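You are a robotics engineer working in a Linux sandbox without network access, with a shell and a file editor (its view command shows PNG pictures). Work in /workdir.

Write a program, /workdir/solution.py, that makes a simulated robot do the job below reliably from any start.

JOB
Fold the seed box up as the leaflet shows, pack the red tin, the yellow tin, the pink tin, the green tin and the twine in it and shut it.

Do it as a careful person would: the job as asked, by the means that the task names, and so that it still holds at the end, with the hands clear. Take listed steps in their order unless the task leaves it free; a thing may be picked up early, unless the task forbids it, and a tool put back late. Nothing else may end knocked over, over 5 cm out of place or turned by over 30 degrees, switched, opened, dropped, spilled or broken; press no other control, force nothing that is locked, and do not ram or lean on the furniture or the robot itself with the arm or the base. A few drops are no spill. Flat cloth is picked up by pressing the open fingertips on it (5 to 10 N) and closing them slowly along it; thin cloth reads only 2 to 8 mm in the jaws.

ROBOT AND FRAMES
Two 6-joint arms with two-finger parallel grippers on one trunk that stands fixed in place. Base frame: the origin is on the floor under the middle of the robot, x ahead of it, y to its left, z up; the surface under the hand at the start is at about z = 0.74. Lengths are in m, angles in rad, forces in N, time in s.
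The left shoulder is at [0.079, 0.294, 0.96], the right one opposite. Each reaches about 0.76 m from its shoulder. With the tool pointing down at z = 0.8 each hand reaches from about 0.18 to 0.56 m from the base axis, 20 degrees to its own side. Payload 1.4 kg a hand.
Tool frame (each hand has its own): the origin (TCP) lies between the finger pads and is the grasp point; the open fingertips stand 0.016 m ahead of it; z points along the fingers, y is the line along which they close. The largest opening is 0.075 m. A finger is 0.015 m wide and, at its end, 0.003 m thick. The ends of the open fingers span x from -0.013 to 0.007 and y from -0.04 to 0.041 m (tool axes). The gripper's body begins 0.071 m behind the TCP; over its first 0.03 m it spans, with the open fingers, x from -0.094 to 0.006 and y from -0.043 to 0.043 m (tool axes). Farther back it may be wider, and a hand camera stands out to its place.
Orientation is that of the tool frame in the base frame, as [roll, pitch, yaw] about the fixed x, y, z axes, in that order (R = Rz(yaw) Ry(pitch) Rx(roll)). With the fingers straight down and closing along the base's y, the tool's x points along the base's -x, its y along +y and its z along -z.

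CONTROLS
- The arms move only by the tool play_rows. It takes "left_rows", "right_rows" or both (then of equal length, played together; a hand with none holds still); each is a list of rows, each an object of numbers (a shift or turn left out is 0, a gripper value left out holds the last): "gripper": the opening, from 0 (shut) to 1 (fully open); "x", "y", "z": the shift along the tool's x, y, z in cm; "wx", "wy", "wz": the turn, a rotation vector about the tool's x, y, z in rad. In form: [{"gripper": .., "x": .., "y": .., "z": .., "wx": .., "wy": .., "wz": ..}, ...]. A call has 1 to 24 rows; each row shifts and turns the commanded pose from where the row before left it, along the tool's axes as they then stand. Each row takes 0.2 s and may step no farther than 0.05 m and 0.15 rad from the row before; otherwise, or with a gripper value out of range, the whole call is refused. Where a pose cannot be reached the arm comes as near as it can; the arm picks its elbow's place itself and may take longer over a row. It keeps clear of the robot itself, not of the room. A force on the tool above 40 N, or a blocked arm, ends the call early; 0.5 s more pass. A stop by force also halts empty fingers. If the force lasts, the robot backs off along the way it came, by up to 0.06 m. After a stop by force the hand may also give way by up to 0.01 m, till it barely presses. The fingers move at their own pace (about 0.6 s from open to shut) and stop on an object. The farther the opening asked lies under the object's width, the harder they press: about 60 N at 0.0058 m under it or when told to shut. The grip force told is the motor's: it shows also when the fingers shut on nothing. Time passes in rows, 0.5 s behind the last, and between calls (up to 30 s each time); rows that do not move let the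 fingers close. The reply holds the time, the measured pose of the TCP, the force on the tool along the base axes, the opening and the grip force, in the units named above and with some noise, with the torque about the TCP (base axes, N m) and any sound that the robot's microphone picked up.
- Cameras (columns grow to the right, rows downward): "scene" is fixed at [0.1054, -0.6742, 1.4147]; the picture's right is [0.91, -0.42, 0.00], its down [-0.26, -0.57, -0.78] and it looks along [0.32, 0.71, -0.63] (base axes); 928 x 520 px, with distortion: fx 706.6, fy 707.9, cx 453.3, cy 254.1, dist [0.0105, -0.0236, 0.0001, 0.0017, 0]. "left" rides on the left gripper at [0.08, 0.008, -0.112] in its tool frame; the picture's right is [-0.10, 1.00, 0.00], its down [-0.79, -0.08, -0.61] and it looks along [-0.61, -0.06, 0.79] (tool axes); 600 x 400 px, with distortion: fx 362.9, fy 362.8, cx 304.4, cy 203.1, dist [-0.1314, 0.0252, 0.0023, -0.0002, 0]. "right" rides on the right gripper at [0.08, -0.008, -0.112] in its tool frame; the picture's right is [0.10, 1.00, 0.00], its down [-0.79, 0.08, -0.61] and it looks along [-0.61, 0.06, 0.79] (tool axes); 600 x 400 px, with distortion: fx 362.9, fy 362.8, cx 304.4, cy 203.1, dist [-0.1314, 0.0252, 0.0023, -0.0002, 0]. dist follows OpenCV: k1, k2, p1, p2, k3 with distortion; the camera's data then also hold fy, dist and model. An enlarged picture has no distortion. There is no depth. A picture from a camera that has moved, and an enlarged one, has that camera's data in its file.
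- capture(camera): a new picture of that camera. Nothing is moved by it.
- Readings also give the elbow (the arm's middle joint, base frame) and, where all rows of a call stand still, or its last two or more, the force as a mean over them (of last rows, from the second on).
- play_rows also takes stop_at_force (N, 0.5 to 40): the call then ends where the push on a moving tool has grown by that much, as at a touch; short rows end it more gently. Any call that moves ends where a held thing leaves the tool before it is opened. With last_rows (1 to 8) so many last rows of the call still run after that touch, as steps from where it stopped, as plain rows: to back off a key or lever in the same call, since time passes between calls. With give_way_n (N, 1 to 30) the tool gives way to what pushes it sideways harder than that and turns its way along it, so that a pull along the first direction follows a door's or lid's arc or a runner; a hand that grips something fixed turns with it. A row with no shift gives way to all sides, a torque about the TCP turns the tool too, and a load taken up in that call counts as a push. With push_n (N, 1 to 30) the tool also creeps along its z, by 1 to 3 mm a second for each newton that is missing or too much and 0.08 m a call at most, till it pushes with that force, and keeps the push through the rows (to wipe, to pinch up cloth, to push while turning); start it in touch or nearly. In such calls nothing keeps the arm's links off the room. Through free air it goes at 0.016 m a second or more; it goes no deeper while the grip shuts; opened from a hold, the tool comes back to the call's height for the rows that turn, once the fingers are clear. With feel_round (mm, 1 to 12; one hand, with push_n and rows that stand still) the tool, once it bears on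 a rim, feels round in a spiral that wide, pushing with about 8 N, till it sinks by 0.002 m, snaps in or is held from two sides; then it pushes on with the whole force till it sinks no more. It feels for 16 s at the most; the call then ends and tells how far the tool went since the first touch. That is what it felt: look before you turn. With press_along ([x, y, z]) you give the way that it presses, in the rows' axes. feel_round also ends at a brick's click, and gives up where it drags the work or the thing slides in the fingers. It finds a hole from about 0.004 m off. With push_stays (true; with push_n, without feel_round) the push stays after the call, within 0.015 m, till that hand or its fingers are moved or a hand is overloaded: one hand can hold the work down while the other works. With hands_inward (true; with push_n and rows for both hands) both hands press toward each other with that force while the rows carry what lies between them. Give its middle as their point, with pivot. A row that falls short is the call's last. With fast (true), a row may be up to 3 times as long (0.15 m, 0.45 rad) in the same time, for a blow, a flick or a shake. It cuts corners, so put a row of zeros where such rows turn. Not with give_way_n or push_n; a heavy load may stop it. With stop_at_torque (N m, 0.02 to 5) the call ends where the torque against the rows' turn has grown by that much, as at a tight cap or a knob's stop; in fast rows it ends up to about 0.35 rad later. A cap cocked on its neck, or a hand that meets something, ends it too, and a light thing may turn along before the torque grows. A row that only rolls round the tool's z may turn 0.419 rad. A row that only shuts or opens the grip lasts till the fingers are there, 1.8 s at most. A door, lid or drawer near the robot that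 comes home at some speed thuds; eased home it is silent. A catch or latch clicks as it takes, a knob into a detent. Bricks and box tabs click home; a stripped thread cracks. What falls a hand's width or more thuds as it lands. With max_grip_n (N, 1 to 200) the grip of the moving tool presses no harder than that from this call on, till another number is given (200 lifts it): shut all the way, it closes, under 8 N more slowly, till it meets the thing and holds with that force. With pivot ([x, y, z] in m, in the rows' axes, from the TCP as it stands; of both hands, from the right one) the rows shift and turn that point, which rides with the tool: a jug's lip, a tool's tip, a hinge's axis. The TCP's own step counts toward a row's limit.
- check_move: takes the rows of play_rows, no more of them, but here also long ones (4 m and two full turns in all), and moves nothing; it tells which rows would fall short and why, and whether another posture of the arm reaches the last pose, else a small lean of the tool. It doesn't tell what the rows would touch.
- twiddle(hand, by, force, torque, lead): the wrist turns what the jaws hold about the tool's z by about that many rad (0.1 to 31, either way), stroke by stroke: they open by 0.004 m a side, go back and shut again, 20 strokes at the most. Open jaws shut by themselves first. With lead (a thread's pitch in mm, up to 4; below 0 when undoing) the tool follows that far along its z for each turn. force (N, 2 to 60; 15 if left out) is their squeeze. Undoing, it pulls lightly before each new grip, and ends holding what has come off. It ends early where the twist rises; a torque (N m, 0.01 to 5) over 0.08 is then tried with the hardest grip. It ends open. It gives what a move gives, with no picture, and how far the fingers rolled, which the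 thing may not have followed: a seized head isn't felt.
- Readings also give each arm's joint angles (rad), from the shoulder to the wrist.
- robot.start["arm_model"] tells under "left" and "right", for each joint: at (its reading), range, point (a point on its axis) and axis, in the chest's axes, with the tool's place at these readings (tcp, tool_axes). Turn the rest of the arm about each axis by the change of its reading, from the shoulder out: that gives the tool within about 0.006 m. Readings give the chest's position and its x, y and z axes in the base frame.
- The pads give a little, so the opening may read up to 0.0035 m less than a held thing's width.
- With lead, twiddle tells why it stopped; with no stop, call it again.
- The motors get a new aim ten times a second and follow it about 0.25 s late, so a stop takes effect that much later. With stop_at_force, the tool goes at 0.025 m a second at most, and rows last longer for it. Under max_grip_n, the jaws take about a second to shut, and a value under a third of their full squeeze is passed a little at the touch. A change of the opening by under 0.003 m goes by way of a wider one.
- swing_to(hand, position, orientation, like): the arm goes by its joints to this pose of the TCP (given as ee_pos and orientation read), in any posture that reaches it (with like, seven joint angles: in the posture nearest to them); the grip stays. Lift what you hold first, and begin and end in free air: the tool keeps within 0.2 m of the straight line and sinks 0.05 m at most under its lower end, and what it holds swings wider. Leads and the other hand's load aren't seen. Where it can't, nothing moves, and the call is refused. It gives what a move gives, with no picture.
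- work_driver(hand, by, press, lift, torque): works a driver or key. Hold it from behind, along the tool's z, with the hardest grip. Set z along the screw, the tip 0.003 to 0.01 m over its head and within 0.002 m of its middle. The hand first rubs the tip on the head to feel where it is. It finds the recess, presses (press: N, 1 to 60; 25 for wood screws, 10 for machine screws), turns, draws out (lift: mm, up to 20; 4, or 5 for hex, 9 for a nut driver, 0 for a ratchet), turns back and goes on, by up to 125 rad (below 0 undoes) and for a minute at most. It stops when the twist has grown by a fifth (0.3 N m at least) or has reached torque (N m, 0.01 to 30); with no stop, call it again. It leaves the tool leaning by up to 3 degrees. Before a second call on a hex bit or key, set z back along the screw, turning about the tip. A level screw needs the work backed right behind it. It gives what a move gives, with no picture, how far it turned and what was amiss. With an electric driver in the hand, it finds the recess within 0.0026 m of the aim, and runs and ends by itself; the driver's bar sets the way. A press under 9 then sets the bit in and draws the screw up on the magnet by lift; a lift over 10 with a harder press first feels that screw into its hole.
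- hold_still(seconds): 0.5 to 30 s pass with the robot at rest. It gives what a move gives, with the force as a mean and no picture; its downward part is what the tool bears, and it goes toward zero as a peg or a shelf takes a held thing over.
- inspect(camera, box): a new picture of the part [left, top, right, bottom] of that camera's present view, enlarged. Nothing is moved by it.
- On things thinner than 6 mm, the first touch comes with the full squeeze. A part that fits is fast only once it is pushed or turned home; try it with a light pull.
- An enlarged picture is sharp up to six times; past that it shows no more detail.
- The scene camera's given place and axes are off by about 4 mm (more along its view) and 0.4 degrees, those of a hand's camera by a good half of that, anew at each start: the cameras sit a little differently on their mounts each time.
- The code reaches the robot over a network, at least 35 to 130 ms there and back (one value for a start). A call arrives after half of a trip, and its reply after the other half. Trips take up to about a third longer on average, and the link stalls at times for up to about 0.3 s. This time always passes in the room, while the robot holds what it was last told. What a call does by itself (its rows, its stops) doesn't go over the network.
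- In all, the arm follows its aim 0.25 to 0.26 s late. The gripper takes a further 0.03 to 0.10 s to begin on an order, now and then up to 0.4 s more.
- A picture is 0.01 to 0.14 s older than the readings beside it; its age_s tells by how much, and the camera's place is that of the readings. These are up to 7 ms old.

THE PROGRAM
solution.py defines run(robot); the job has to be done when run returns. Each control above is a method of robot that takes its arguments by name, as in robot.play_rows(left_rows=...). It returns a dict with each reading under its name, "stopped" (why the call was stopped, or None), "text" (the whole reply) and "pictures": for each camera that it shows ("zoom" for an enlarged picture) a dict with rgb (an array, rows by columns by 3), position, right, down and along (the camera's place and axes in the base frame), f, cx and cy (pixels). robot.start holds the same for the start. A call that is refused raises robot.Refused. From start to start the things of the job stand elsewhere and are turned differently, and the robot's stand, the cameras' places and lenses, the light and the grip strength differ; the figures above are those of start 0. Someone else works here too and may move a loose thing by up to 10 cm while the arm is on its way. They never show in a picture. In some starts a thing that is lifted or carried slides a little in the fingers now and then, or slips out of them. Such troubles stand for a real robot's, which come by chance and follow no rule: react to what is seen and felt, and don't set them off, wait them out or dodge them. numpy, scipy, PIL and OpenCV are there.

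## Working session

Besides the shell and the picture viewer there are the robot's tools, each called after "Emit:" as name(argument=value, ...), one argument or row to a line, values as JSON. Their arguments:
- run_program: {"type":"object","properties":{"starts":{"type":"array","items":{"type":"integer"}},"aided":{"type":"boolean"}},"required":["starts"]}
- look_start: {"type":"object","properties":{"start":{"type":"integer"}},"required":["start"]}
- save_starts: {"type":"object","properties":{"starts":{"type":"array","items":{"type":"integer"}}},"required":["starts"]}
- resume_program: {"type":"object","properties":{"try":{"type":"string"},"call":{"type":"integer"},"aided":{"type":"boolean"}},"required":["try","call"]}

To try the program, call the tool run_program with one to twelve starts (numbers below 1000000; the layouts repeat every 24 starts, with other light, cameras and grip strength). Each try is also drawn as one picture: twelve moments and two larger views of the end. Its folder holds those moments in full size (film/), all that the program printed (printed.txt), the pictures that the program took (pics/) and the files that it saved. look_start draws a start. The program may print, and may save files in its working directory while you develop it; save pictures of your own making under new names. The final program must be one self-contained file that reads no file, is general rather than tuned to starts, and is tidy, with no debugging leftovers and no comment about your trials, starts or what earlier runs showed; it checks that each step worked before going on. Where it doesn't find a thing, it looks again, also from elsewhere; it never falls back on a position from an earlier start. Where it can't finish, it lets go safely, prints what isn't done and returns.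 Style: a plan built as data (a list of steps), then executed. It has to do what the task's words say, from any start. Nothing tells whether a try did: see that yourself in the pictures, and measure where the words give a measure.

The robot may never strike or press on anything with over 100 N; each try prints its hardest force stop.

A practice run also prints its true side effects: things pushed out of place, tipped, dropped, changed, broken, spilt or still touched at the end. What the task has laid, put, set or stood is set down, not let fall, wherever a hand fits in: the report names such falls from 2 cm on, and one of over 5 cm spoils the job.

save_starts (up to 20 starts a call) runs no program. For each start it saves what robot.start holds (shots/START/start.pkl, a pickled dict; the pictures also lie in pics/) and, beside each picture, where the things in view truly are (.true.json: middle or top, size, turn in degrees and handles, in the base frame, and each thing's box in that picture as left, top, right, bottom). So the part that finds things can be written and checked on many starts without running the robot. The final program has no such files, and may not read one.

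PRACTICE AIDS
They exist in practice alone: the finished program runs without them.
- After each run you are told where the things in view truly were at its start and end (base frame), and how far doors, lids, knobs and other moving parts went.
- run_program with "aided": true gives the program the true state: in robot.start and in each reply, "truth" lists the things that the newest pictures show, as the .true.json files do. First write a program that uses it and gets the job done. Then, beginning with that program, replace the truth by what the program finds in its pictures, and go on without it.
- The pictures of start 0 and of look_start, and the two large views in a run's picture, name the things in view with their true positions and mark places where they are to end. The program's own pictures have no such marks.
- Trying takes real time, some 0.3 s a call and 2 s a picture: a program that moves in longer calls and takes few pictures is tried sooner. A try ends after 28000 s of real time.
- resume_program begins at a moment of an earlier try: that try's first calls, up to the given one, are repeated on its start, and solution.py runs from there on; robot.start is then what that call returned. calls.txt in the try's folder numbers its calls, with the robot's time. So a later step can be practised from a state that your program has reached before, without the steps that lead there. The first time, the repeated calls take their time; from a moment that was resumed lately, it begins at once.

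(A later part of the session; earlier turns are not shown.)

Emit:
resume_program(
  try="038_start5",
  call=277,
  aided=true,
)

```text
start 5: the program ran to its end; ended at 489 s after 5 calls; force stops 0; side effects: none; picture: runs/039_start5/film.png
truly, at the start (base frame, m): seed box middle [0.358, 0.067, 0.741], turned 172.0 degrees; red tin middle [0.574, -0.141, 0.755], turned 143.0 degrees; seed box inside top [0.357, 0.065, 0.743], turned 172.0 degrees; yellow tin middle [0.582, -0.076, 0.755], turned 160.0 degrees; pink tin middle [0.59, -0.01, 0.755], turned 177.0 degrees; green tin middle [0.598, 0.055, 0.755], turned -166.0 degrees; twine middle [0.606, 0.121, 0.756], turned 83.0 degrees; seed box front wall middle [0.371, 0.168, 0.741], turned to -0.0 degrees (shut 90.0, open 0.0); seed box wall top middle [0.375, 0.197, 0.741], turned to -0.0 degrees (shut 90.0, open 0.0); seed box inner wall middle [0.379, 0.225, 0.741], turned to -0.0 degrees (shut 90.0, open 0.0); seed box right front ear middle [0.25, 0.185, 0.741], turned to -0.0 degrees (shut 90.0, open 0.0); red sock middle [0.314, -0.519, 0.767]; seed box left front ear middle [0.492, 0.153, 0.741], turned to -0.0 degrees (shut 90.0, open 0.0); seed box right side middle [0.237, 0.083, 0.741], turned to 0.0 degrees (shut 90.0, open 0.0); dark wooden tray middle [0.378, -0.515, 0.76], turned -90.0 degrees; seed box left side middle [0.479, 0.051, 0.741], turned to 0.0 degrees (shut 90.0, open 0.0)
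truly, at the end (base frame, m): seed box middle [0.293, -0.083, 0.747], turned 120.0 degrees; red tin middle [0.574, -0.141, 0.755], turned 143.0 degrees; seed box inside top [0.291, -0.084, 0.749], turned 120.0 degrees; yellow tin middle [0.582, -0.076, 0.755], turned 160.0 degrees; pink tin middle [0.59, -0.01, 0.755], turned 177.0 degrees; green tin middle [0.598, 0.055, 0.755], turned -166.0 degrees; twine middle [0.606, 0.121, 0.756], turned 83.0 degrees; seed box right front ear middle [0.324, 0.022, 0.773], turned to 77.0 degrees (shut 90.0, open 0.0); seed box inner wall middle [0.404, -0.015, 0.788], turned to 67.1 degrees (shut 90.0, open 0.0); seed box wall top middle [0.404, -0.017, 0.761], turned to 11.9 degrees (shut 90.0, open 0.0); seed box front wall middle [0.38, -0.031, 0.753], turned to 14.6 degrees (shut 90.0, open 0.0); seed box left front ear middle [0.398, -0.104, 0.782], turned to 77.8 degrees (shut 90.0, open 0.0); seed box right side middle [0.241, 0.006, 0.767], turned to 78.8 degrees (shut 90.0, open 0.0); seed box left side middle [0.343, -0.169, 0.778], turned to 78.9 degrees (shut 90.0, open 0.0); wooden tin tray middle [0.59, -0.01, 0.745], turned -97.0 degrees; seed box right back ear middle [0.186, -0.057, 0.774], turned to 78.1 degrees (shut 90.0, open 0.0)
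truly, parts that move: seed box front wall turns from 90 (shut) to 0 (open) degrees: -0 at the start, -0 to 91.8 on the way, 14.6 at the end; seed box wall top turns from 90 (shut) to 0 (open) degrees: -0 at the start, -0 to 32.7 on the way, 11.9 at the end; seed box inner wall turns from 90 (shut) to 0 (open) degrees: -0 at the start, -0 to 125.1 on the way, 67.1 at the end; seed box right front ear turns from 90 (shut) to 0 (open) degrees: -0 at the start, -0 to 97.3 on the way, 77 at the end; seed box left front ear turns from 90 (shut) to 0 (open) degrees: -0 at the start, -0 to 80 on the way, 77.8 at the end; seed box right side turns from 90 (shut) to 0 (open) degrees: 0 at the start, 0 to 86.9 on the way, 78.8 at the end; seed box left side turns from 90 (shut) to 0 (open) degrees: 0 at the start, 0 to 86.9 on the way, 78.9 at the end; seed box back wall turns from 90 (shut) to 0 (open) degrees: 0.2 at the start, -1.8 to 0.2 on the way, -1.6 at the end
```

```bash
cd /workdir; N=90 dev/lg 039 5
```

```text
## 5
resume /workdir/runs/038_start5/ck_10_474.0.pkl 474.2
== 10 far wing
arrange 0.0117 {'name': 'far wing', 'along': -230, 'hand': 'right', 'flip': 1, 'pitch': -15, 'overlap': 12, 'length': 42} [-20, -185] [ 5.  -2.9 -8.2]
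TROUBLE stopped in row 17 (left hand): the held thing left the tool; the commanded pose is now the measured one | box 293 -83 -60 tilt 4 inner=67 NFE=77 top=12 front=15 FFE=78 NS=79 FS=79 NBE=78
```

Emit:
resume_program(
  try="030_start5",
  call=251,
  aided=true,
)

```text
start 5: the program ran to its end; ended at 718 s after 180 calls; force stops 0; side effects: swap box is still touched; picture: runs/040_start5/film.png
truly, at the start (base frame, m): seed box middle [0.358, 0.067, 0.741], turned 172.0 degrees; red tin middle [0.574, -0.141, 0.755], turned 143.0 degrees; seed box inside top [0.357, 0.065, 0.743], turned 172.0 degrees; yellow tin middle [0.582, -0.076, 0.755], turned 160.0 degrees; pink tin middle [0.59, -0.01, 0.755], turned 177.0 degrees; green tin middle [0.598, 0.055, 0.755], turned -166.0 degrees; twine middle [0.606, 0.121, 0.756], turned 83.0 degrees; seed box front wall middle [0.371, 0.168, 0.741], turned to -0.0 degrees (shut 90.0, open 0.0); seed box wall top middle [0.375, 0.197, 0.741], turned to -0.0 degrees (shut 90.0, open 0.0); seed box inner wall middle [0.379, 0.225, 0.741], turned to -0.0 degrees (shut 90.0, open 0.0); seed box right front ear middle [0.25, 0.185, 0.741], turned to -0.0 degrees (shut 90.0, open 0.0); red sock middle [0.314, -0.519, 0.767]; seed box left front ear middle [0.492, 0.153, 0.741], turned to -0.0 degrees (shut 90.0, open 0.0); seed box right side middle [0.237, 0.083, 0.741], turned to 0.0 degrees (shut 90.0, open 0.0); dark wooden tray middle [0.378, -0.515, 0.76], turned -90.0 degrees; seed box left side middle [0.479, 0.051, 0.741], turned to 0.0 degrees (shut 90.0, open 0.0)
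truly, at the end (base frame, m): seed box middle [0.37, 0.091, 0.741], turned -180.0 degrees; red tin middle [0.574, -0.141, 0.755], turned 143.0 degrees; seed box inside top [0.37, 0.09, 0.743], turned -180.0 degrees; yellow tin middle [0.582, -0.076, 0.755], turned 160.0 degrees; pink tin middle [0.59, -0.01, 0.755], turned 177.0 degrees; green tin middle [0.598, 0.055, 0.755], turned -166.0 degrees; twine middle [0.606, 0.121, 0.756], turned 83.0 degrees; seed box back wall middle [0.37, -0.011, 0.744], turned to 5.3 degrees (shut 90.0, open 0.0); seed box left back ear middle [0.442, 0.012, 0.77], turned to 77.4 degrees (shut 90.0, open 0.0); seed box right back ear middle [0.298, 0.012, 0.77], turned to 77.5 degrees (shut 90.0, open 0.0); seed box lid flap middle [0.37, -0.197, 0.779], turned to 1.2 degrees (shut 90.0, open 0.0); seed box left side middle [0.47, 0.091, 0.767], turned to 82.8 degrees (shut 90.0, open 0.0); seed box right side middle [0.27, 0.091, 0.767], turned to 82.8 degrees (shut 90.0, open 0.0); seed box right lid wing middle [0.283, -0.106, 0.779], turned to 102.4 degrees (shut 90.0, open 0.0); seed box inner wall middle [0.37, 0.176, 0.795], turned to 66.4 degrees (shut 90.0, open 0.0); seed box lid middle [0.37, -0.106, 0.76], turned to 6.2 degrees (shut 90.0, open 0.0)
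truly, parts that move: seed box front wall turns from 90 (shut) to 0 (open) degrees: -0 at the start, -0 to 91.9 on the way, 50.7 at the end; seed box wall top turns from 90 (shut) to 0 (open) degrees: -0 at the start, -0 to 83.9 on the way, 45.4 at the end; seed box inner wall turns from 90 (shut) to 0 (open) degrees: -0 at the start, -0 to 122.1 on the way, 66.4 at the end; seed box right front ear turns from 90 (shut) to 0 (open) degrees: -0 at the start, -0 to 97.6 on the way, 81.6 at the end; seed box left front ear turns from 90 (shut) to 0 (open) degrees: -0 at the start, -0 to 82.5 on the way, 81.6 at the end; seed box right side turns from 90 (shut) to 0 (open) degrees: 0 at the start, 0 to 88.8 on the way, 82.8 at the end; seed box left side turns from 90 (shut) to 0 (open) degrees: 0 at the start, 0 to 88.8 on the way, 82.8 at the end; seed box back wall turns from 90 (shut) to 0 (open) degrees: 0.2 at the start, -0.2 to 26.4 on the way, 5.3 at the end
```

```bash
cd /workdir; N=90 F="click" dev/lg 040 5
```

```text
## 5
```

```bash
cd /workdir; ls; ls dev; wc -l dev/*.py; N=90 dev/lg 040 5
```

```text
__pycache__
dev
pics
runs
shots
solution.py
start0
box.py
cam.py
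d1.py
d2.py
dbg.py
dv.py
eyes.py
fake.py
fakehook.py
flat.py
job.py
kin.py
lg
mk
mon.py
mot.py
old
p1.py
p2.py
p3.py
p4.py
p5.py
scan.py
sub.py
world.py
   62 dev/box.py
   37 dev/cam.py
    6 dev/d1.py
   39 dev/d2.py
   74 dev/dbg.py
   35 dev/dv.py
   73 dev/eyes.py
   29 dev/fake.py
   13 dev/fakehook.py
  154 dev/flat.py
  467 dev/job.py
  120 dev/kin.py
    8 dev/mon.py
  203 dev/mot.py
   23 dev/p1.py
   26 dev/p2.py
   24 dev/p3.py
   44 dev/p4.py
   19 dev/p5.py
   25 dev/scan.py
    8 dev/sub.py
  153 dev/world.py
 1642 total
## 5
resume /workdir/runs/030_start5/ck_9_431.5.pkl 431.1
== 9 roll
arrange 0.0152 {'name': 'front', 'along': -55, 'hand': 'left', 'flip': 1, 'pitch': 0, 'overlap': 12, 'length': 107.4} [0, -50] [ 0.   7.4 -6.7]
look box 364 84 1 NBE=78 FBE=78 inner=34 NFE=77 front=50 NS=75
[445] R 3 -52 1 e 3 -2 -1 w0 n 0 1 -10 | FS=75
[449] L -57 43 72 e -2 -1 -4 w65 n 0 0 -0 | NFE=96 top=6 inner=60 front=92
[450] L -57 42 67 e -2 4 1 w65 n 0 -3 -9 | inner=66
[451] L -57 42 62 e -2 5 4 w65 n 0 -4 -15 | NFE=97 inner=72 NS=76 FS=76
[452] L -57 42 57 e -2 5 4 w65 n 0 -4 -21 | inner=79
[453] L -58 42 54 e -3 4 7 w62 n 0 -4 -26 | top=8 inner=82 NS=78 FS=78
[454] L -57 41 52 e -2 2 8 w60 n 0 -4 -26 | top=10 inner=84 NS=79 FS=79
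[456] L -57 42 50 e -2 2 9 w58 n 0 -4 -27 | inner=87
[457] L -57 42 46 e -2 1 7 w56 n 0 -3 -25 | NFE=96 inner=95 NS=81 FS=81
[458] L -59 36 24 e -4 -6 -11 w53 n 1 6 -8 | box 364 85 1 NFE=90 inner=112 front=90 top=13 NS=83 FS=83
[462] L -56 63 6 e -1 -6 -7 w27 n 0 -2 -8 | box 364 87 0 inner=119 top=37 NS=86 FS=86
[463] L -57 72 6 e -2 -2 -11 w22 n 0 1 6 | inner=122 top=41
[467] L 67 73 55 e -2 -1 3 w15 n 1 0 -28 | box 371 89 -1 inner=119 top=49 NS=88 FS=88
[468] L 66 73 54 e -2 0 2 w18 n 1 0 -28 | inner=104 top=59
[471] L 66 73 54 e -2 -1 2 w17 n 1 0 -28 | inner=101 top=66
[473] L 67 74 54 e -2 0 3 w19 n 1 0 -28 | inner=82 top=83 NS=89 FS=89
[494] L 95 73 102 e -1 -1 -3 w45 n 0 0 1 | box 372 89 -1 inner=67 top=45 NFE=82 front=52 NS=84 FFE=82
-- call 287 t 497 cpu 1
== 10 far wing
arrange 0.0113 {'name': 'far wing', 'along': -230, 'hand': 'right', 'flip': 1, 'pitch': -15, 'overlap': 12, 'length': 42} [-20, -185] [ 5.  -2.9 -8.2]
[530] R 72 -231 1 e -2 -1 -0 w56 n 0 0 -6 | FW=14
[532] R 146 -230 40 e -1 0 -5 w75 n -1 -1 2 | FW=12
[540] R 123 -230 14 e -4 0 -1 w75 n -5 0 2 | FW=31
[540] R 117 -230 23 e -2 0 -1 w75 n -5 0 2 | FW=47
[541] R 102 -230 31 e -3 0 0 w75 n -5 0 -0 | FW=70
[542] R 87 -230 34 e -3 0 1 w75 n -4 1 -3 | FW=92
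[543] R 84 -231 33 e 7 -1 4 w75 n -4 1 -4 | FW=96
[544] R 81 -231 30 e 7 -1 2 w75 n -4 0 -4 | FW=102
[545] R 78 -231 28 e 7 -1 2 w75 n -4 0 -4 | FW=108
[546] R 76 -231 26 e 7 -1 3 w75 n -3 0 -5 | FW=113
[546] R 72 -231 23 e 4 -1 1 w75 n -3 0 -5 | box 371 89 -1 FW=126
[547] R 68 -232 16 e 4 -2 -1 w75 n -2 0 -5 | FW=144
[548] R 64 -232 8 e 3 -2 -3 w75 n -1 0 -4 | FW=168
[549] R 65 -232 6 e 5 -2 1 w75 n 0 0 -4 | FW=172
[559] R 101 -229 78 e 3 1 1 w75 n -1 0 0 | FW=103
-- call 331 t 563 cpu 2
== 11 near wing
arrange 0.0062 {'name': 'near wing', 'along': -230, 'hand': 'right', 'flip': -1, 'pitch': -30, 'overlap': 12, 'length': 42} [-40, -145] [-0.  -5.7 -8.2]
look box 372 89 -1 FS=83
[587] R -69 -230 3 e -1 0 1 w61 n 0 1 -7 | NW=8
[595] R -130 -230 17 e -2 0 2 w75 n 6 2 0 | NW=29
[596] R -122 -231 25 e -1 -1 1 w75 n 5 2 0 | box 371 89 0 NW=42
[597] R -113 -232 35 e -3 -2 2 w75 n 4 3 -3 | NW=60
[597] R -109 -232 36 e -10 -2 0 w75 n 4 2 -2 | NW=66
[599] R -99 -231 36 e -4 -1 0 w75 n 5 1 -2 | NW=80
[600] R -82 -231 36 e 4 -1 0 w75 n 4 1 -2 | NW=106
[601] R -69 -231 28 e 3 -1 -1 w75 n 2 0 -3 | NW=132
[602] R -61 -231 16 e 0 -1 -2 w75 n 1 0 -3 | NW=157
[603] R -59 -231 8 e -2 -1 2 w75 n 0 2 -5 | NW=172
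[613] R -92 -230 78 e 2 0 2 w75 n 0 1 -1 | NW=103
-- call 365 t 617 cpu 4
== 12 flap
arrange 0.0037 {'name': 'back', 'along': -25, 'hand': 'right', 'flip': -1, 'pitch': 30, 'overlap': 12, 'length': 237.89999999999998} [0, -50] [-0.  -5.7 -8.2]
[640] R -24 -268 128 e 1 9 1 w75 n 1 1 -2 | box 371 90 0 front=51
[655] R -25 -271 128 e 0 5 1 w75 n 1 2 -2 | flap=3 back=19 lid=19
[656] R -25 -238 169 e 0 6 3 w57 n 1 0 -2 | back=3
[659] R -27 -308 122 e -2 0 1 w73 n 1 0 -2 | flap=1
[664] R -24 -322 1 e 1 1 2 w74 n 1 0 -3 | back=0 lid=1
[666] R -25 -319 0 e 0 -5 2 w74 n 1 7 -5 | lid=0
[670] R -22 -269 125 e 3 1 1 w74 n -1 2 -0 | back=17 lid=20
[671] R -21 -237 161 e 4 1 1 w53 n -1 1 1 | box 371 91 0 flap=3 back=25 lid=26
[674] R -20 -307 118 e 5 3 3 w74 n 0 0 -1 | back=4 flap=1
[679] R -24 -323 5 e 1 0 2 w74 n 2 0 -4 | back=0 lid=3
[684] R -25 -264 130 e 0 3 2 w70 n 1 2 -2 | box 370 91 0 back=20 lid=21
[686] R -26 -239 163 e -1 -1 2 w53 n 1 1 -1 | flap=2 back=25 lid=25
[689] R -26 -313 115 e -1 -2 2 w74 n 1 0 -2 | back=5 flap=1
[694] R -21 -321 8 e 4 2 -0 w74 n -2 0 3 | back=1 lid=4
[700] R -22 -258 134 e 3 6 1 w69 n 0 1 -0 | back=21 lid=22
[701] R -22 -235 162 e 3 4 1 w54 n -1 1 1 | flap=3 back=26 lid=26
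[704] R -21 -312 114 e 4 0 2 w75 n 0 0 -0 | back=5 flap=1
[709] R -25 -322 7 e 0 0 -1 w75 n 0 0 1 | back=1 lid=3
[714] R -25 -260 133 e 0 5 1 w68 n 0 1 -1 | back=21 lid=22
[715] R -26 -239 160 e -1 -1 -1 w54 n 0 1 0 | flap=2 back=26 lid=25
[718] R -26 -313 109 e -1 -1 -2 w74 n 0 0 1 | back=5 flap=1 lid=6
TROUBLE the flap does not stay up | 
```

```bash
cd /workdir; cat dev/job.py
```

```text
def cos_sin(degrees):
    return np.cos(np.radians(degrees)), np.sin(np.radians(degrees))


def key_in(F, R, place, point=(0, 0, 16), push=(0, 0, 0), grip=None, **how):
    """The key that puts a point of the tool (mm) at a place (mm) of the frame F; R and push are in that frame too."""
    point = np.array(point) / 1000
    T = F @ pose(R, np.array(place) / 1000 - R @ point)
    return Key(T, None if grip is None else grip / 1000, F[:3, :3] @ push, point, **how)


def on_wall(F, s, flip, pitch, u, v, **how):
    """The key for fingers that straddle a raised side or ear from above, at these flat coordinates."""
    R = np.c_[[0, -s * flip, 0], [0, 0, flip], [-s, 0, 0]] @ ry(np.radians(pitch))
    return key_in(F, R, (s * u, v, 0), **how)


# What swings up with a crease: each panel, its length (mm) and its share in the bending.
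STRIPS = {'front': (('front', 51.2, 1.0), ('top', 6.4, 0.45), ('inner', 49.8, 0.42)), 
          'back': (('back', 51.2, 1.0), ('lid', 143.2, 0.75), ('flap', 43.5, 0.2)),
          **{f'{end} {part}': ((f'{end} {part}', length, 1.0),) for end in ('far', 'near') for part, length in (('side', 51.5), ('wing', 42))}}


class Crease:
    """Keys for a hand that closes across a flat crease: x runs outward over the panel, z up (mm, degrees, N)."""

    def __init__(self, world, name, along, hand, flip, pitch):
        _, point, axis, _ = PANELS[name]
        self.local = pose(np.c_[np.cross(UP, axis), -axis, UP], point + np.abs(axis) * along / 1000)
        self.name, self.along, self.hand, self.flip, self.pitch, self.overlap = name, along, hand, flip, pitch, 12
        self.panels, lengths, shares = zip(*STRIPS[name])
        self.lengths, self.shares, self.length = np.array(lengths), np.array(shares), sum(lengths)
        self.follow(world)

    def follow(self, world):
        self.frame = world.box @ self.local
        self.rest = np.array([world.fold[panel] for panel in self.panels])

    def finger(self, side, x, z, opening, lean, push, **how):
        R = ry(-np.radians(lean)) @ attitude(-90 * self.flip, self.pitch)
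        point = (0.5 + np.clip(self.pitch, -5.5, 5.5), side * self.flip * opening / 2, 16)
        return key_in(self.frame, R, (x, 0, z), point, (push[0], 0, push[1]), **how)

    def outer(self, x, z, opening=75, lean=0, push=(0, 0), **how):
        return self.finger(1, x, z, opening, lean, push, **how)

    def middle(self, x, z, opening=75, lean=0, push=(0, 0), **how):
        return self.finger(0, x, z, opening, lean, push, **how)

    def inner(self, x, z, opening=75, lean=0, push=(0, 0), **how):
        return self.finger(-1, x, z, opening, lean, push, **how)

    def bent(self, angle):
        change = (angle - self.rest[0]) * self.shares
        return self.rest + np.r_[change[0], np.minimum(change[1:], 10)]

    def touch(self, angles, overlap=0.0):
        """Where a fingertip is that reaches this far past the edge; and the last panel's direction."""
        directions = np.array([cos_sin(a) for a in np.cumsum(angles)])
        c, s = directions[-1]
        return self.lengths @ directions + [1.5 * s, -1.5 * c] - overlap * (directions[-1] if c < 0 else np.array([0, 1])), c, s

    def arc(self, angle, force, **how):
        """The outer pad presses square on the panel with this force; where it has little hold, it leans with the panel."""
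        angles = self.bent(angle)
        (place, c, s), slope = self.touch(angles, self.overlap), angles.sum()
        lean = np.interp(slope, (self.rest.sum(), 35, 70), (-4, 10 if self.overlap < 6 else 0, 0)) if self.rest.sum() < 30 else 0
        along = np.interp(slope, (20, 60), (4.5, 0)) * (force > 0) + 0.2 * force
        opening = np.interp(slope, (40, 70), (75, 35)) if len(angles) > 1 else 75
        return self.outer(*place, opening, lean, force * np.array([-s, c]) - along * np.array([c, s]), grip=opening, **how)

    def approach(self):
        (x, z), _, _ = self.touch(self.rest)
        return [self.outer(x + 12, z + 45), self.outer(x + 9, max(z - 14, -1.5), lean=-4)]

    def held(self, angle, slope, force=0, **how):
        """The jaws hold the last panel at this slope, with the others at their angle and pushed outward."""
        place = self.lengths[:-1].sum() * np.array(cos_sin(angle)) + (self.lengths[-1] - 18) * np.array(cos_sin(slope))
        return self.middle(*place, 3, slope - 90, force * np.array(cos_sin(angle - 90)), **how)

    def palm(self, force, height=0, **how):
        """The hand, pitched along the rolled wall between its fingers, bears on that wall's top with its heel."""
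        R = attitude(-90 * self.flip, -27)
        key = key_in(self.frame, R, np.array([-3.2, 0, 17]) - height * R[:, 2], push=(0, 0, -force), **how)
        key.point = np.array([-0.094, 0, -0.071])
        return key

    def roll(self, slope, force, **how):
        """The inner fingertip bears down on the inner wall; past level, the outer pad backs the front wall."""
        top = np.interp(slope, (150, 200, 230, 270), (6, 12, 30, 90))
        place = self.touch((90, top, slope - 90 - top), 11)[0]
        lean = np.interp(slope, (200, 260), (-20, 0))
        opening = min(65, (1.5 - place[0]) / cos_sin(lean)[0] + np.interp(slope, (165, 235, 250), (25, 12, 0)))
        return self.inner(*place, opening, lean, (np.interp(slope, (150, 180, 230, 270), (-2, 0, 0, -4)), -force), grip=opening, **how)

    def felt(self, arm):
        """The panel's angle by the place of the outer fingertip, and the force with which that presses square on it."""
        tip = 1000 * apply(inverse(self.frame) @ arm.T, arm.point)[::2]
        angle = min(np.arange(0.0, 180), key=lambda a: np.linalg.norm((self.touch(self.bent(a), self.overlap)[0] - tip) * [1, 0.5]))
        _, c, s = self.touch(self.bent(angle))
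        return angle, self.frame[:3, :3].T @ arm.needed() @ [-s, 0, c]


class Hold:
    """Shut fingers that pin a flat panel to the table."""

    def __init__(self, hand, spot, R):
        self.hand, self.spot, self.R = hand, spot, R
        self.corner = min(((x, y, 16) for x in (-5, 6) for y in (-2, 2)), key=lambda c: R[2] @ c)

    def key(self, box, height, force=0, **how):
        back = -self.R[:, 2] * height * 0.5 * [1, 1, 0]
        return key_in(box, self.R, np.array([*self.spot, 1.5 + height]) + back, self.corner, (0, 0, -force), grip=0, **how)


class Job:
    def __init__(self, robot):
        self.robot, self.hands, self.world = robot, Hands(robot), World()
        self.router = Router(self.hands, self.world)
        self.eyes = Eyes(robot, self.hands, self.world, self.router)
        self.hold = None

    def move(self, hand, *keys, **options):
        self.hands.move({hand: list(keys)}, **options)
        if DEV: rep(self, hand)

    def sweep(self, hand, keys):
        """How much room (m) a hand has along its keys, from its joints' ends and from the room; and what it sweeps."""
        arm, shapes, room = self.hands[hand], [], 1.0
        for key in keys:
            q, reach = arm.joints(key.T)
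            if reach < 0.03:
                return -1.0, None
            shapes.append(balls(arm, q, OPEN if key.grip is None else key.grip))
            room = min(room, reach / 10, self.world.gap_to_room(shapes[-1]) + 0.005)
        return room, tuple(np.concatenate(part) for part in zip(*shapes))

    def holds(self, hand, spots, states):
        """The ways in which a hand can pin the box, with the room that each leaves, its cost and its shape."""
        arm, box, found = self.hands[hand], self.world.box, []
        frames = [self.world.frames(**state) for state in states]
        for (*spot, cost), bearing, lean, spin in product(spots, range(0, 360, 30), (20, 35, 48), range(0, 360, 90)):
            hold = Hold(hand, spot, rz(np.radians(bearing)) @ ry(np.radians(lean)) @ attitude(spin))
            q, reach = arm.joints(hold.key(box, 0).T)
            if reach > 0.05 and arm.joints(hold.key(box, 70).T)[1] > 0.03:
                shape = balls(arm, q, 0.0)
                room = min(reach / 10, self.world.gap_to_room(shape) + 0.005)
                if room > 0.008:
                    high = shape[0][:, 2] - shape[1] > TABLE + 0.022
                    room = min([room] + [self.world.gap_to_box((shape[0][high], shape[1][high]), f) + 0.005 for f in frames])
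                    found.append((room, cost + abs(lean - 30) * 1e-4 + 0.015 * (1 - arm.share(q, 20 * UP, TIP)), hold, shape))
        return [f for f in found if f[0] > 0.008]

    def arrange(self, options, spots, states):
        """Of the options (cost, hand, keys, stance) the stance with most room, and the other hand's hold to go with it."""
        ranked = []
        for cost, hand, keys, stance in options:
            room, swept = self.sweep(hand, keys)
            if room > 0.003:
                ranked.append((min(room, 0.02) - cost, room, cost, hand, swept, stance))
        best, holds = (-1.0, None, None), {}
        for score, room, cost, hand, swept, stance in sorted(ranked, key=lambda r: -r[0]):
            if score <= best[0]:
                break
            if not spots:
                return stance, None
            if hand not in holds:
                holds[hand] = self.holds(other_hand(hand), spots, states)
            for hold_room, hold_cost, hold, shape in sorted(holds[hand], key=lambda h: h[1]):
                least = min(room, hold_room, 0.02)
                if least - cost - hold_cost > best[0]:
                    least = min(least, gap_between_arms(shape, swept))
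                    if least > 0.002 and least - cost - hold_cost > best[0]:
                        best = (least - cost - hold_cost, stance, hold)
        if best[1] is None:
            raise Trouble('the hands cannot get at the box where it lies')
        if DEV: print('arrange', round(best[0], 4), best[1] if isinstance(best[1], tuple) else {k: v for k, v in vars(best[1]).items() if np.ndim(v) == 0}, best[2].spot, best[2].R[:, 2].round(2) * 10)
        return best[1:]

    def open_to(self, hand, opening):
        arm = self.hands[hand]
        if abs(arm.width - opening / 1000) > 0.004:
            self.hands.move({hand: [Key(arm.goal, opening / 1000, rest=3)]}, max_grip_n=200)

    def descend(self, hand, key, *before):
        """Comes down to a key, slowly at the end and with the joints' friction worked off just above it."""
        def above(height, speed):
            return Key(pose(key.T[:3, :3], key.T[:3, 3] + height * UP), key.grip, point=key.point, speed=speed)
        self.hands.move({hand: [*before, above(0.02, 0.12), above(0.006, 0.04)]})
        self.hands.settle([hand])
        self.move(hand, above(0, 0.015))

    def pin(self, hold, force):
        box, hand = self.world.box, hold.hand
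        self.hands.move({hand: [hold.key(box, 20, speed=0.1), hold.key(box, 6, speed=0.04)]}, max_grip_n=200)
        self.hands.settle([hand], within=0.002, tries=2)
        self.move(hand, hold.key(box, 0, speed=0.015), hold.key(box, 0, 3, rest=1), hold.key(box, 0, force / 2), hold.key(box, 0, force, rest=1))
        self.hold = hold, box

    def unpin(self):
        if self.hold:
            hold, box = self.hold
            self.hands.move({hold.hand: [hold.key(box, 0, 8), hold.key(box, 0, rest=1), hold.key(box, 70, speed=0.08)]})
            self.hold = None

    def lift_edge(self, crease, strength):
        """Pinches the panel's edge, with the inner finger on the card before the crease, and rolls the hand inward."""
        hand, arm, length, press = crease.hand, self.hands[crease.hand], crease.length, strength * np.array([-5, -13])
        self.descend(hand, crease.middle(length - 32, 0, lean=-2.5, grip=75))
        self.hands.move({hand: [crease.middle(length - 32, 0, lean=-2.5, push=(0, -force), rest=1) for force in (3, 7)]})
        self.move(hand, crease.middle(length - 35, 0, 70, -2.5, (-1, -7), grip=0, rest=4), max_grip_n=4)
        opening = arm.width * 1000
        pressed = crease.middle(length - opening / 2, 0, opening, -2.5, press, rest=2)
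        self.move(hand, pressed)
        self.move(hand, pressed, max_grip_n=14 * strength)
        opening = arm.width * 1000 + 2
        x = length - opening
        self.move(hand, Key(pressed.T, (opening - 6) / 1000, pressed.push, pressed.point), crease.inner(x, 1.5, opening, 3, press, speed=0.1),
                  crease.inner(x, 1.5, opening, 22, press * [0.5, 0.85], speed=0.1, rest=1), crease.inner(x, 1.5, opening, 8, press * [0, 0.4], speed=0.1))
        self.move(hand, crease.inner(x, 1.5, 75, 4, (0, -2), grip=75, rest=2), crease.outer(length + 12, 45, speed=0.1), max_grip_n=200)

    def engage(self, crease, depth=12):
        """Brings the outer pad against the panel's edge, with the fingertip on the table where that edge is low."""
        (x, z), _, _ = crease.touch(crease.rest)
        height, press = (-1.5, -3) if z < depth + 2 else (z - depth, 0)
        crease.overlap = z - height
        self.descend(crease.hand, crease.outer(x + 9, height, lean=-4, grip=75), crease.outer(x + 12, z + 30))
        self.move(crease.hand, crease.outer(x + 9, height, lean=-4, push=(0, press)), crease.outer(x, height, lean=-4, push=(-2, press), speed=0.03),
                  crease.outer(x, height, lean=-4, push=(1.3 * press - 2, press), rest=int(press < 0)))

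    def bend(self, crease, peak, strength):
        """Pushes a panel over toward the peak angle, step by step, with as much force as it turns out to need."""
        hand, angle, force, pace = crease.hand, crease.rest[0], 1.5 * strength, 19 if len(crease.rest) == 1 else 14
        self.engage(crease)
        if angle < 20:
            self.move(hand, *[crease.arc(angle + a, f * strength, speed=0.045) for a, f in ((0.5, 0.5), (4, 1.5), (12, 3.5), (24, 5))])
            angle, force = angle + 22, 5 * strength
        for _ in range(12):
            if angle > peak - 3:
                break
            self.move(hand, crease.arc(min(angle + pace, peak + 6), force, speed=0.06))
            before, (angle, force) = angle, crease.felt(self.hands[hand])
            force = np.clip(force, 0, 9.5 * strength)
            if angle < before + 2 and (angle > 120 or force > 9 * strength):
                break
        if angle > 100:
            self.wait(8)
        back = max(angle - 65, 0.35 * angle)
        x, z = crease.touch(crease.bent(back))[0]
        self.move(hand, *[crease.arc(a, 0, speed=0.08) for a in np.linspace(angle, back, 5)[1:]], crease.outer(x + 10, z + 35, grip=75, speed=0.1))

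    def creases(self, name, alongs, pitches=(0, 15, -15, 30, -30), flips=(1, -1)):
        return [(abs(along - alongs[0]) * 4e-5 + abs(pitch) * 3e-4, Crease(self.world, name, along, hand, flip, pitch))
                for along, hand, flip, pitch in product(alongs, HANDS, flips, pitches)]

    def get_at(self, creases, keys, spots, states, force=20):
        """Chooses among the ways to work at a crease, brings that hand to its first key, and pins the box with the other."""
        self.unpin()
        crease, hold = self.arrange([(cost, c.hand, keys(c), c) for cost, c in creases], spots, states)
        self.open_to(hold.hand, 0)
        self.open_to(crease.hand, 75)
        self.router.go(**{hold.hand: hold.key(self.world.box, 70).T, crease.hand: keys(crease)[0].T})
        self.look(crease.hand)
        self.pin(hold, force)
        return crease

    def raise_panel(self, name, alongs, spots, strength, peak, enough):
        crease = self.get_at(self.creases(name, alongs), lambda c: c.approach() + [c.arc(a, 0) for a in (45, 90, peak + 5)] + [c.inner(-18, 1.5, lean=22)],
                             spots, [{name: 90}])
        for _ in range(8):
            crease.follow(self.world)
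            if crease.rest[0] > enough:
                break
            if crease.rest[0] < 2.5:
                self.lift_edge(crease, strength)
            else:
                self.bend(crease, 45 if crease.rest[0] < 7 else peak, strength)
            self.look(crease.hand)
        else:
            raise Trouble(f'the {name} does not stay up')
        self.unpin()

    def wait(self, seconds):
        self.hands.take(self.robot.hold_still(seconds=seconds))

    def withdraw(self):
        """Lets go of the card and lifts both hands clear of it."""
        self.hold = None
        for hand, arm in self.hands.arm.items():
            if arm.tip[2] < TABLE + 0.1:
                grip = min(arm.width + 0.02, OPEN) if arm.width > 0.0015 else None
                self.hands.move({hand: [Key(arm.T, grip, push=arm.push / 2), Key(arm.T, rest=2)]}, max_grip_n=200)
                inward = (SHOULDER[hand] - arm.tip) * [1, 1, 0]
                for share in (0, 0.05, 0.1):
                    T = pose(arm.T[:3, :3], arm.T[:3, 3] + (TABLE + 0.1 - arm.tip[2]) * UP + share * inward)
                    if arm.joints(T)[1] > 0:
                        self.hands.move({hand: [Key(T, speed=0.08)]})
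                        break

    def survey(self):
        self.eyes.survey()

    def drag(self, goal):
        """Slides the box to another place by its raised far side."""
        start = self.world.box

        def key(box, stance, height=0, **how):
            _, flip, pitch, lean = stance
            return on_wall(panel_frames(box, {'far side': np.radians(lean)})['far side'], 1, flip, pitch, 126 + height, 0, **how)
        options = []
        for stance in product(HANDS, (1, -1), (0, 15, -15, 30, -30), (self.world.fold['far side'], 90)):
            keys = [key(box, stance, height, grip=40) for box in (start, goal) for height in (0, 55)]
            options.append((abs(stance[2]) * 2e-4 + stance[3] * 1e-4, stance[0], keys, stance))
        stance, _ = self.arrange(options, [], [])
        hand = stance[0]
        self.open_to(hand, 40)
        self.router.go(**{hand: key(start, stance, 55).T, other_hand(hand): None})
        self.move(hand, key(start, stance, 25, speed=0.1), key(start, stance, speed=0.06))
        self.hands.settle([hand], within=0.002, tries=2)
        self.move(hand, key(start, stance, grip=0, rest=5), max_grip_n=30)
        self.move(hand, key(goal, stance, speed=0.07))
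        self.hands.settle([hand], within=0.002, tries=2)
        self.world.box = goal
        self.move(hand, key(goal, stance, grip=40, rest=2), key(goal, stance, 55, speed=0.1), max_grip_n=200)
        self.look(hand)

    def side(self, name):
        sign = 1 if name == 'far side' else -1
        spots = [(sign * u, v, abs(u - 30) * 2e-5 + abs(v) * 5e-5) for u in (-20, 10, 40) for v in (-50, -30, 30, 50)]
        self.raise_panel(name, (0, 25, -25), spots, 1.0, 135, 70)

    def ear(self, name):
        """Grips an ear from above and twists it in, well past square."""
        side = PANELS[name][0]
        s, t = (1 if 'far' in name else -1), (1 if 'front' in name else -1)

        def key(stance, angle, height=0, **how):
            _, flip, pitch, lean = stance
            return on_wall(self.world.frames(**{name: angle, side: lean})[name], s, flip, pitch, 128 + height, t * 114, **how)
        options = []
        for stance in product(HANDS, (1, -1), (0, 15, -15, 30, -30), (82, 90)):
            keys = [key(stance, a, grip=10) for a in (60, 100, 138)] + [key(stance, a, h, grip=60) for a in (20, 80) for h in (0, 50)]
            options.append((abs(stance[2]) * 2e-4 + (stance[3] - 82) * 2e-4, stance[0], keys, stance))
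        spots = [(u, v, (350 - np.hypot(u - 96 * s, v - 73 * t)) * 1e-5) for u in (-60, 0, 60) for v in (-250, -180, 160)]
        stance, hold = self.arrange(options, spots, [{}])
        hand, start = stance[0], max(self.world.fold[name], 20)
        self.open_to(hold.hand, 0)
        self.open_to(hand, 60)
        self.router.go(**{hold.hand: hold.key(self.world.box, 70).T, hand: key(stance, start, 50).T})
        self.look(hand)
        self.pin(hold, 12)
        self.move(hand, key(stance, start, 30, speed=0.1), key(stance, start, speed=0.06))
        self.hands.settle([hand], within=0.003, tries=1)
        self.move(hand, key(stance, start, grip=0, rest=5), max_grip_n=15)
        self.move(hand, *[key(stance, a, speed=0.3) for a in np.linspace(start, 138, 9)[1:]])
        self.wait(3)
        if DEV: rep(self, hand)
        self.move(hand, *[key(stance, a, speed=0.3) for a in np.linspace(138, 80, 5)[1:]])
        self.move(hand, key(stance, 80, grip=30, rest=2), key(stance, 80, 50, speed=0.1), max_grip_n=200)
        self.look(hand)
        self.unpin()

    def front(self):
        """Raises the front wall, and breaks the inner wall's crease with that wall in the jaws."""
        spots = [(u, v, abs(u) * 2e-5 + abs(v + 20) * 4e-5) for u in (-30, 0, 30) for v in (-50, -35, -20)]
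        crease = self.get_at(self.creases('front', (0, 15, -15)), lambda c: c.approach() + [c.arc(20, 0), c.arc(45, 0), c.held(0, 90), c.held(98, 118)],
                             spots, [{'front': 90}])
        hand = crease.hand
        for _ in range(7):
            crease.follow(self.world)
            if crease.rest[2] > 20 and crease.rest[0] > 35:
                break
            if crease.rest[0] < 12:
                self.bend(crease, 45, 0.45)
            else:
                self.engage(crease, 18)
                self.move(hand, *[crease.arc(a, f, speed=0.06) for a, f in zip(np.linspace(crease.rest[0], 46, 4)[1:], (0.7, 1.4, 2))])
                (x, z), _, _ = crease.touch(crease.bent(46), 18)
                slope = crease.bent(46).sum() + 2
                self.move(hand, crease.outer(x, z, 20, slope - 88, (-2, 1), grip=20), crease.held(46, slope, -2, grip=0, rest=4), max_grip_n=50)
                self.move(hand, *[crease.held(*k, speed=0.06) for k in ((40, slope, 3), (30, 68, 4.5), (15, 70, 5), (0, 75, 6), (0, 90, 7))])
                self.move(hand, *[crease.held(*k, speed=0.08) for k in ((15, 80, 2), (38, 85, -1), (60, 97, -3), (80, 108, -4), (98, 118, -5))])
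                self.wait(2)
                self.move(hand, crease.held(80, 108, -2, speed=0.08), crease.held(58, 95, speed=0.08))
                self.move(hand, crease.held(58, 95, grip=65, rest=2), crease.middle(45, 125, 65, -10, speed=0.1), max_grip_n=200)
            self.look(hand)
        else:
            raise Trouble('the front wall does not rise')
        self.unpin()

    def roll(self):
        """Rolls the inner wall over the ears, pinches it to the front wall and presses it down till its tabs click."""
        def behind(c, share, **how):
            angles = c.rest + share * ((90, 6, 56) - c.rest)
            place = c.touch(angles, 12)[0] + [3 - 2 * share, 0]
            return c.inner(*place, 65, -20, 4.5 * share * np.array(cos_sin(angles.sum() + 90)), grip=65, **how)

        def approach(c):
            x, z = c.touch(c.rest)[0]
            return [c.inner(x + 20, z + 25, 65, -20, grip=65), c.inner(x + 12, z - 12, 65, -20, speed=0.1)]
        creases = [c for flip in (1, -1) for c in self.creases('front', (-55 * flip, -40 * flip), (0,), (flip,))]
        spots = [(u, v, abs(u) * 2e-5 + abs(v + 20) * 4e-5) for u in (-30, 0, 30) for v in (-50, -35, -20)]
        crease = self.get_at(creases, lambda c: approach(c) + [c.roll(s, 0) for s in (150, 200, 270)] + [c.palm(0), c.palm(0, 60)], spots, [{'front': 90}], 10)
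        crease.follow(self.world)
        hand, arm = crease.hand, self.hands[crease.hand]
        self.move(hand, *approach(crease))
        self.hands.settle([hand], within=0.003, tries=1)
        self.move(hand, *[behind(crease, share, speed=0.06) for share in np.linspace(0, 1, 5)])
        slope, force = 152, 7
        for _ in range(16):
            self.move(hand, crease.roll(slope + 18, force, speed=0.05, rest=1), max_grip_n=50)
            x, z = 1000 * apply(inverse(crease.frame) @ arm.T, arm.point)[::2]
            slope, force = np.degrees(np.arctan2(z - 57, x + 3)) % 360, np.clip(-arm.needed()[2] + 1, 7, 19)
            if slope > 213:
                break
        else:
            raise Trouble('the inner wall does not go over the ears')
        keys = [crease.roll(s, 14, speed=0.1, rest=rest) for s, rest in ((245, 0), (258, 0), (270, 10))]
        for key in keys:
            key.grip = 0
        self.move(hand, *keys)
        self.move(hand, crease.middle(-3.2, 17, 9, push=(0, -3), rest=4), max_grip_n=7)
        self.hands.heard = ''
        self.move(hand, crease.palm(0, speed=0.08), crease.palm(10, rest=1), crease.palm(26, rest=8))
        for _ in range(5):
            if 'click' in self.hands.heard:
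                break
            self.move(hand, crease.palm(27, grip=18, rest=3), max_grip_n=200)
            self.move(hand, crease.palm(27, grip=0, rest=12), max_grip_n=9)
        self.move(hand, crease.palm(26, grip=18, rest=4), max_grip_n=200)
        self.move(hand, crease.palm(3, grip=45, rest=2), crease.palm(0, 60, speed=0.1))
        self.look(hand)
        self.unpin()

    def wing(self, name):
        sign = 1 if 'far' in name else -1
        spots = [(sign * u, v, abs(u - 30) * 2e-5 + abs(v + 215) * 5e-5) for u in (-20, 10, 40) for v in (-255, -240, -185, -165, -145)]
        self.raise_panel(name, (-215, -200, -230), spots, 1.0, 168, 80)

    def flap(self):
        """Lifts the lid by its flap, takes the flap in the jaws and lays the lid down again under it."""
        spots = [(u, v, abs(u) * 2e-5 + abs(v + 50) * 4e-5) for u in (-30, 0, 30) for v in (-50, -20, 10)]
        crease = self.get_at(self.creases('back', (0, 25, -25)), lambda c: c.approach() + [c.arc(20, 0), c.arc(50, 0), c.held(57, 65), c.held(0, 90), c.held(0, 140)],
                             spots, [{'back': 60}])
        hand = crease.hand
        for _ in range(6):
            crease.follow(self.world)
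            if crease.rest[2] > 60:
                break
            if crease.rest[0] < 7:
                self.bend(crease, 32, 0.2)
            else:
                self.engage(crease, 18)
                self.move(hand, *[crease.arc(a, f, speed=0.09) for a, f in zip(np.linspace(crease.rest[0], 50, 5)[1:], (0.3, 0.5, 0.7, 0.8))])
                (x, z), _, _ = crease.touch(crease.bent(50), 18)
                angle, slope = 50 + 0.74 * crease.bent(50)[1], crease.bent(50).sum()
                self.move(hand, crease.outer(x, z, 20, slope - 90, (-1, 0.5), grip=20), crease.held(angle, slope, -1, grip=0, rest=4), max_grip_n=50)
                self.move(hand, *[crease.held(*k, speed=0.1) for k in ((50, 70, 0.5), (38, 75, 1), (26, 80, 1.5), (14, 85, 1.5), (3, 90, 2))])
                self.move(hand, *[crease.held(*k, speed=0.1) for k in ((2, 110, 2), (1, 125, 2), (0, 140, 2))])
                self.wait(3)
                self.move(hand, *[crease.held(*k, speed=0.1) for k in ((5, 115, 1), (15, 97, 0))])
                key = crease.held(15, 97, grip=50, rest=2)
                self.move(hand, key, Key(pose(key.T[:3, :3], key.T[:3, 3] + 0.06 * UP), speed=0.1), max_grip_n=200)
            self.look(hand)
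        else:
            raise Trouble('the flap does not stay up')
        self.unpin()
```

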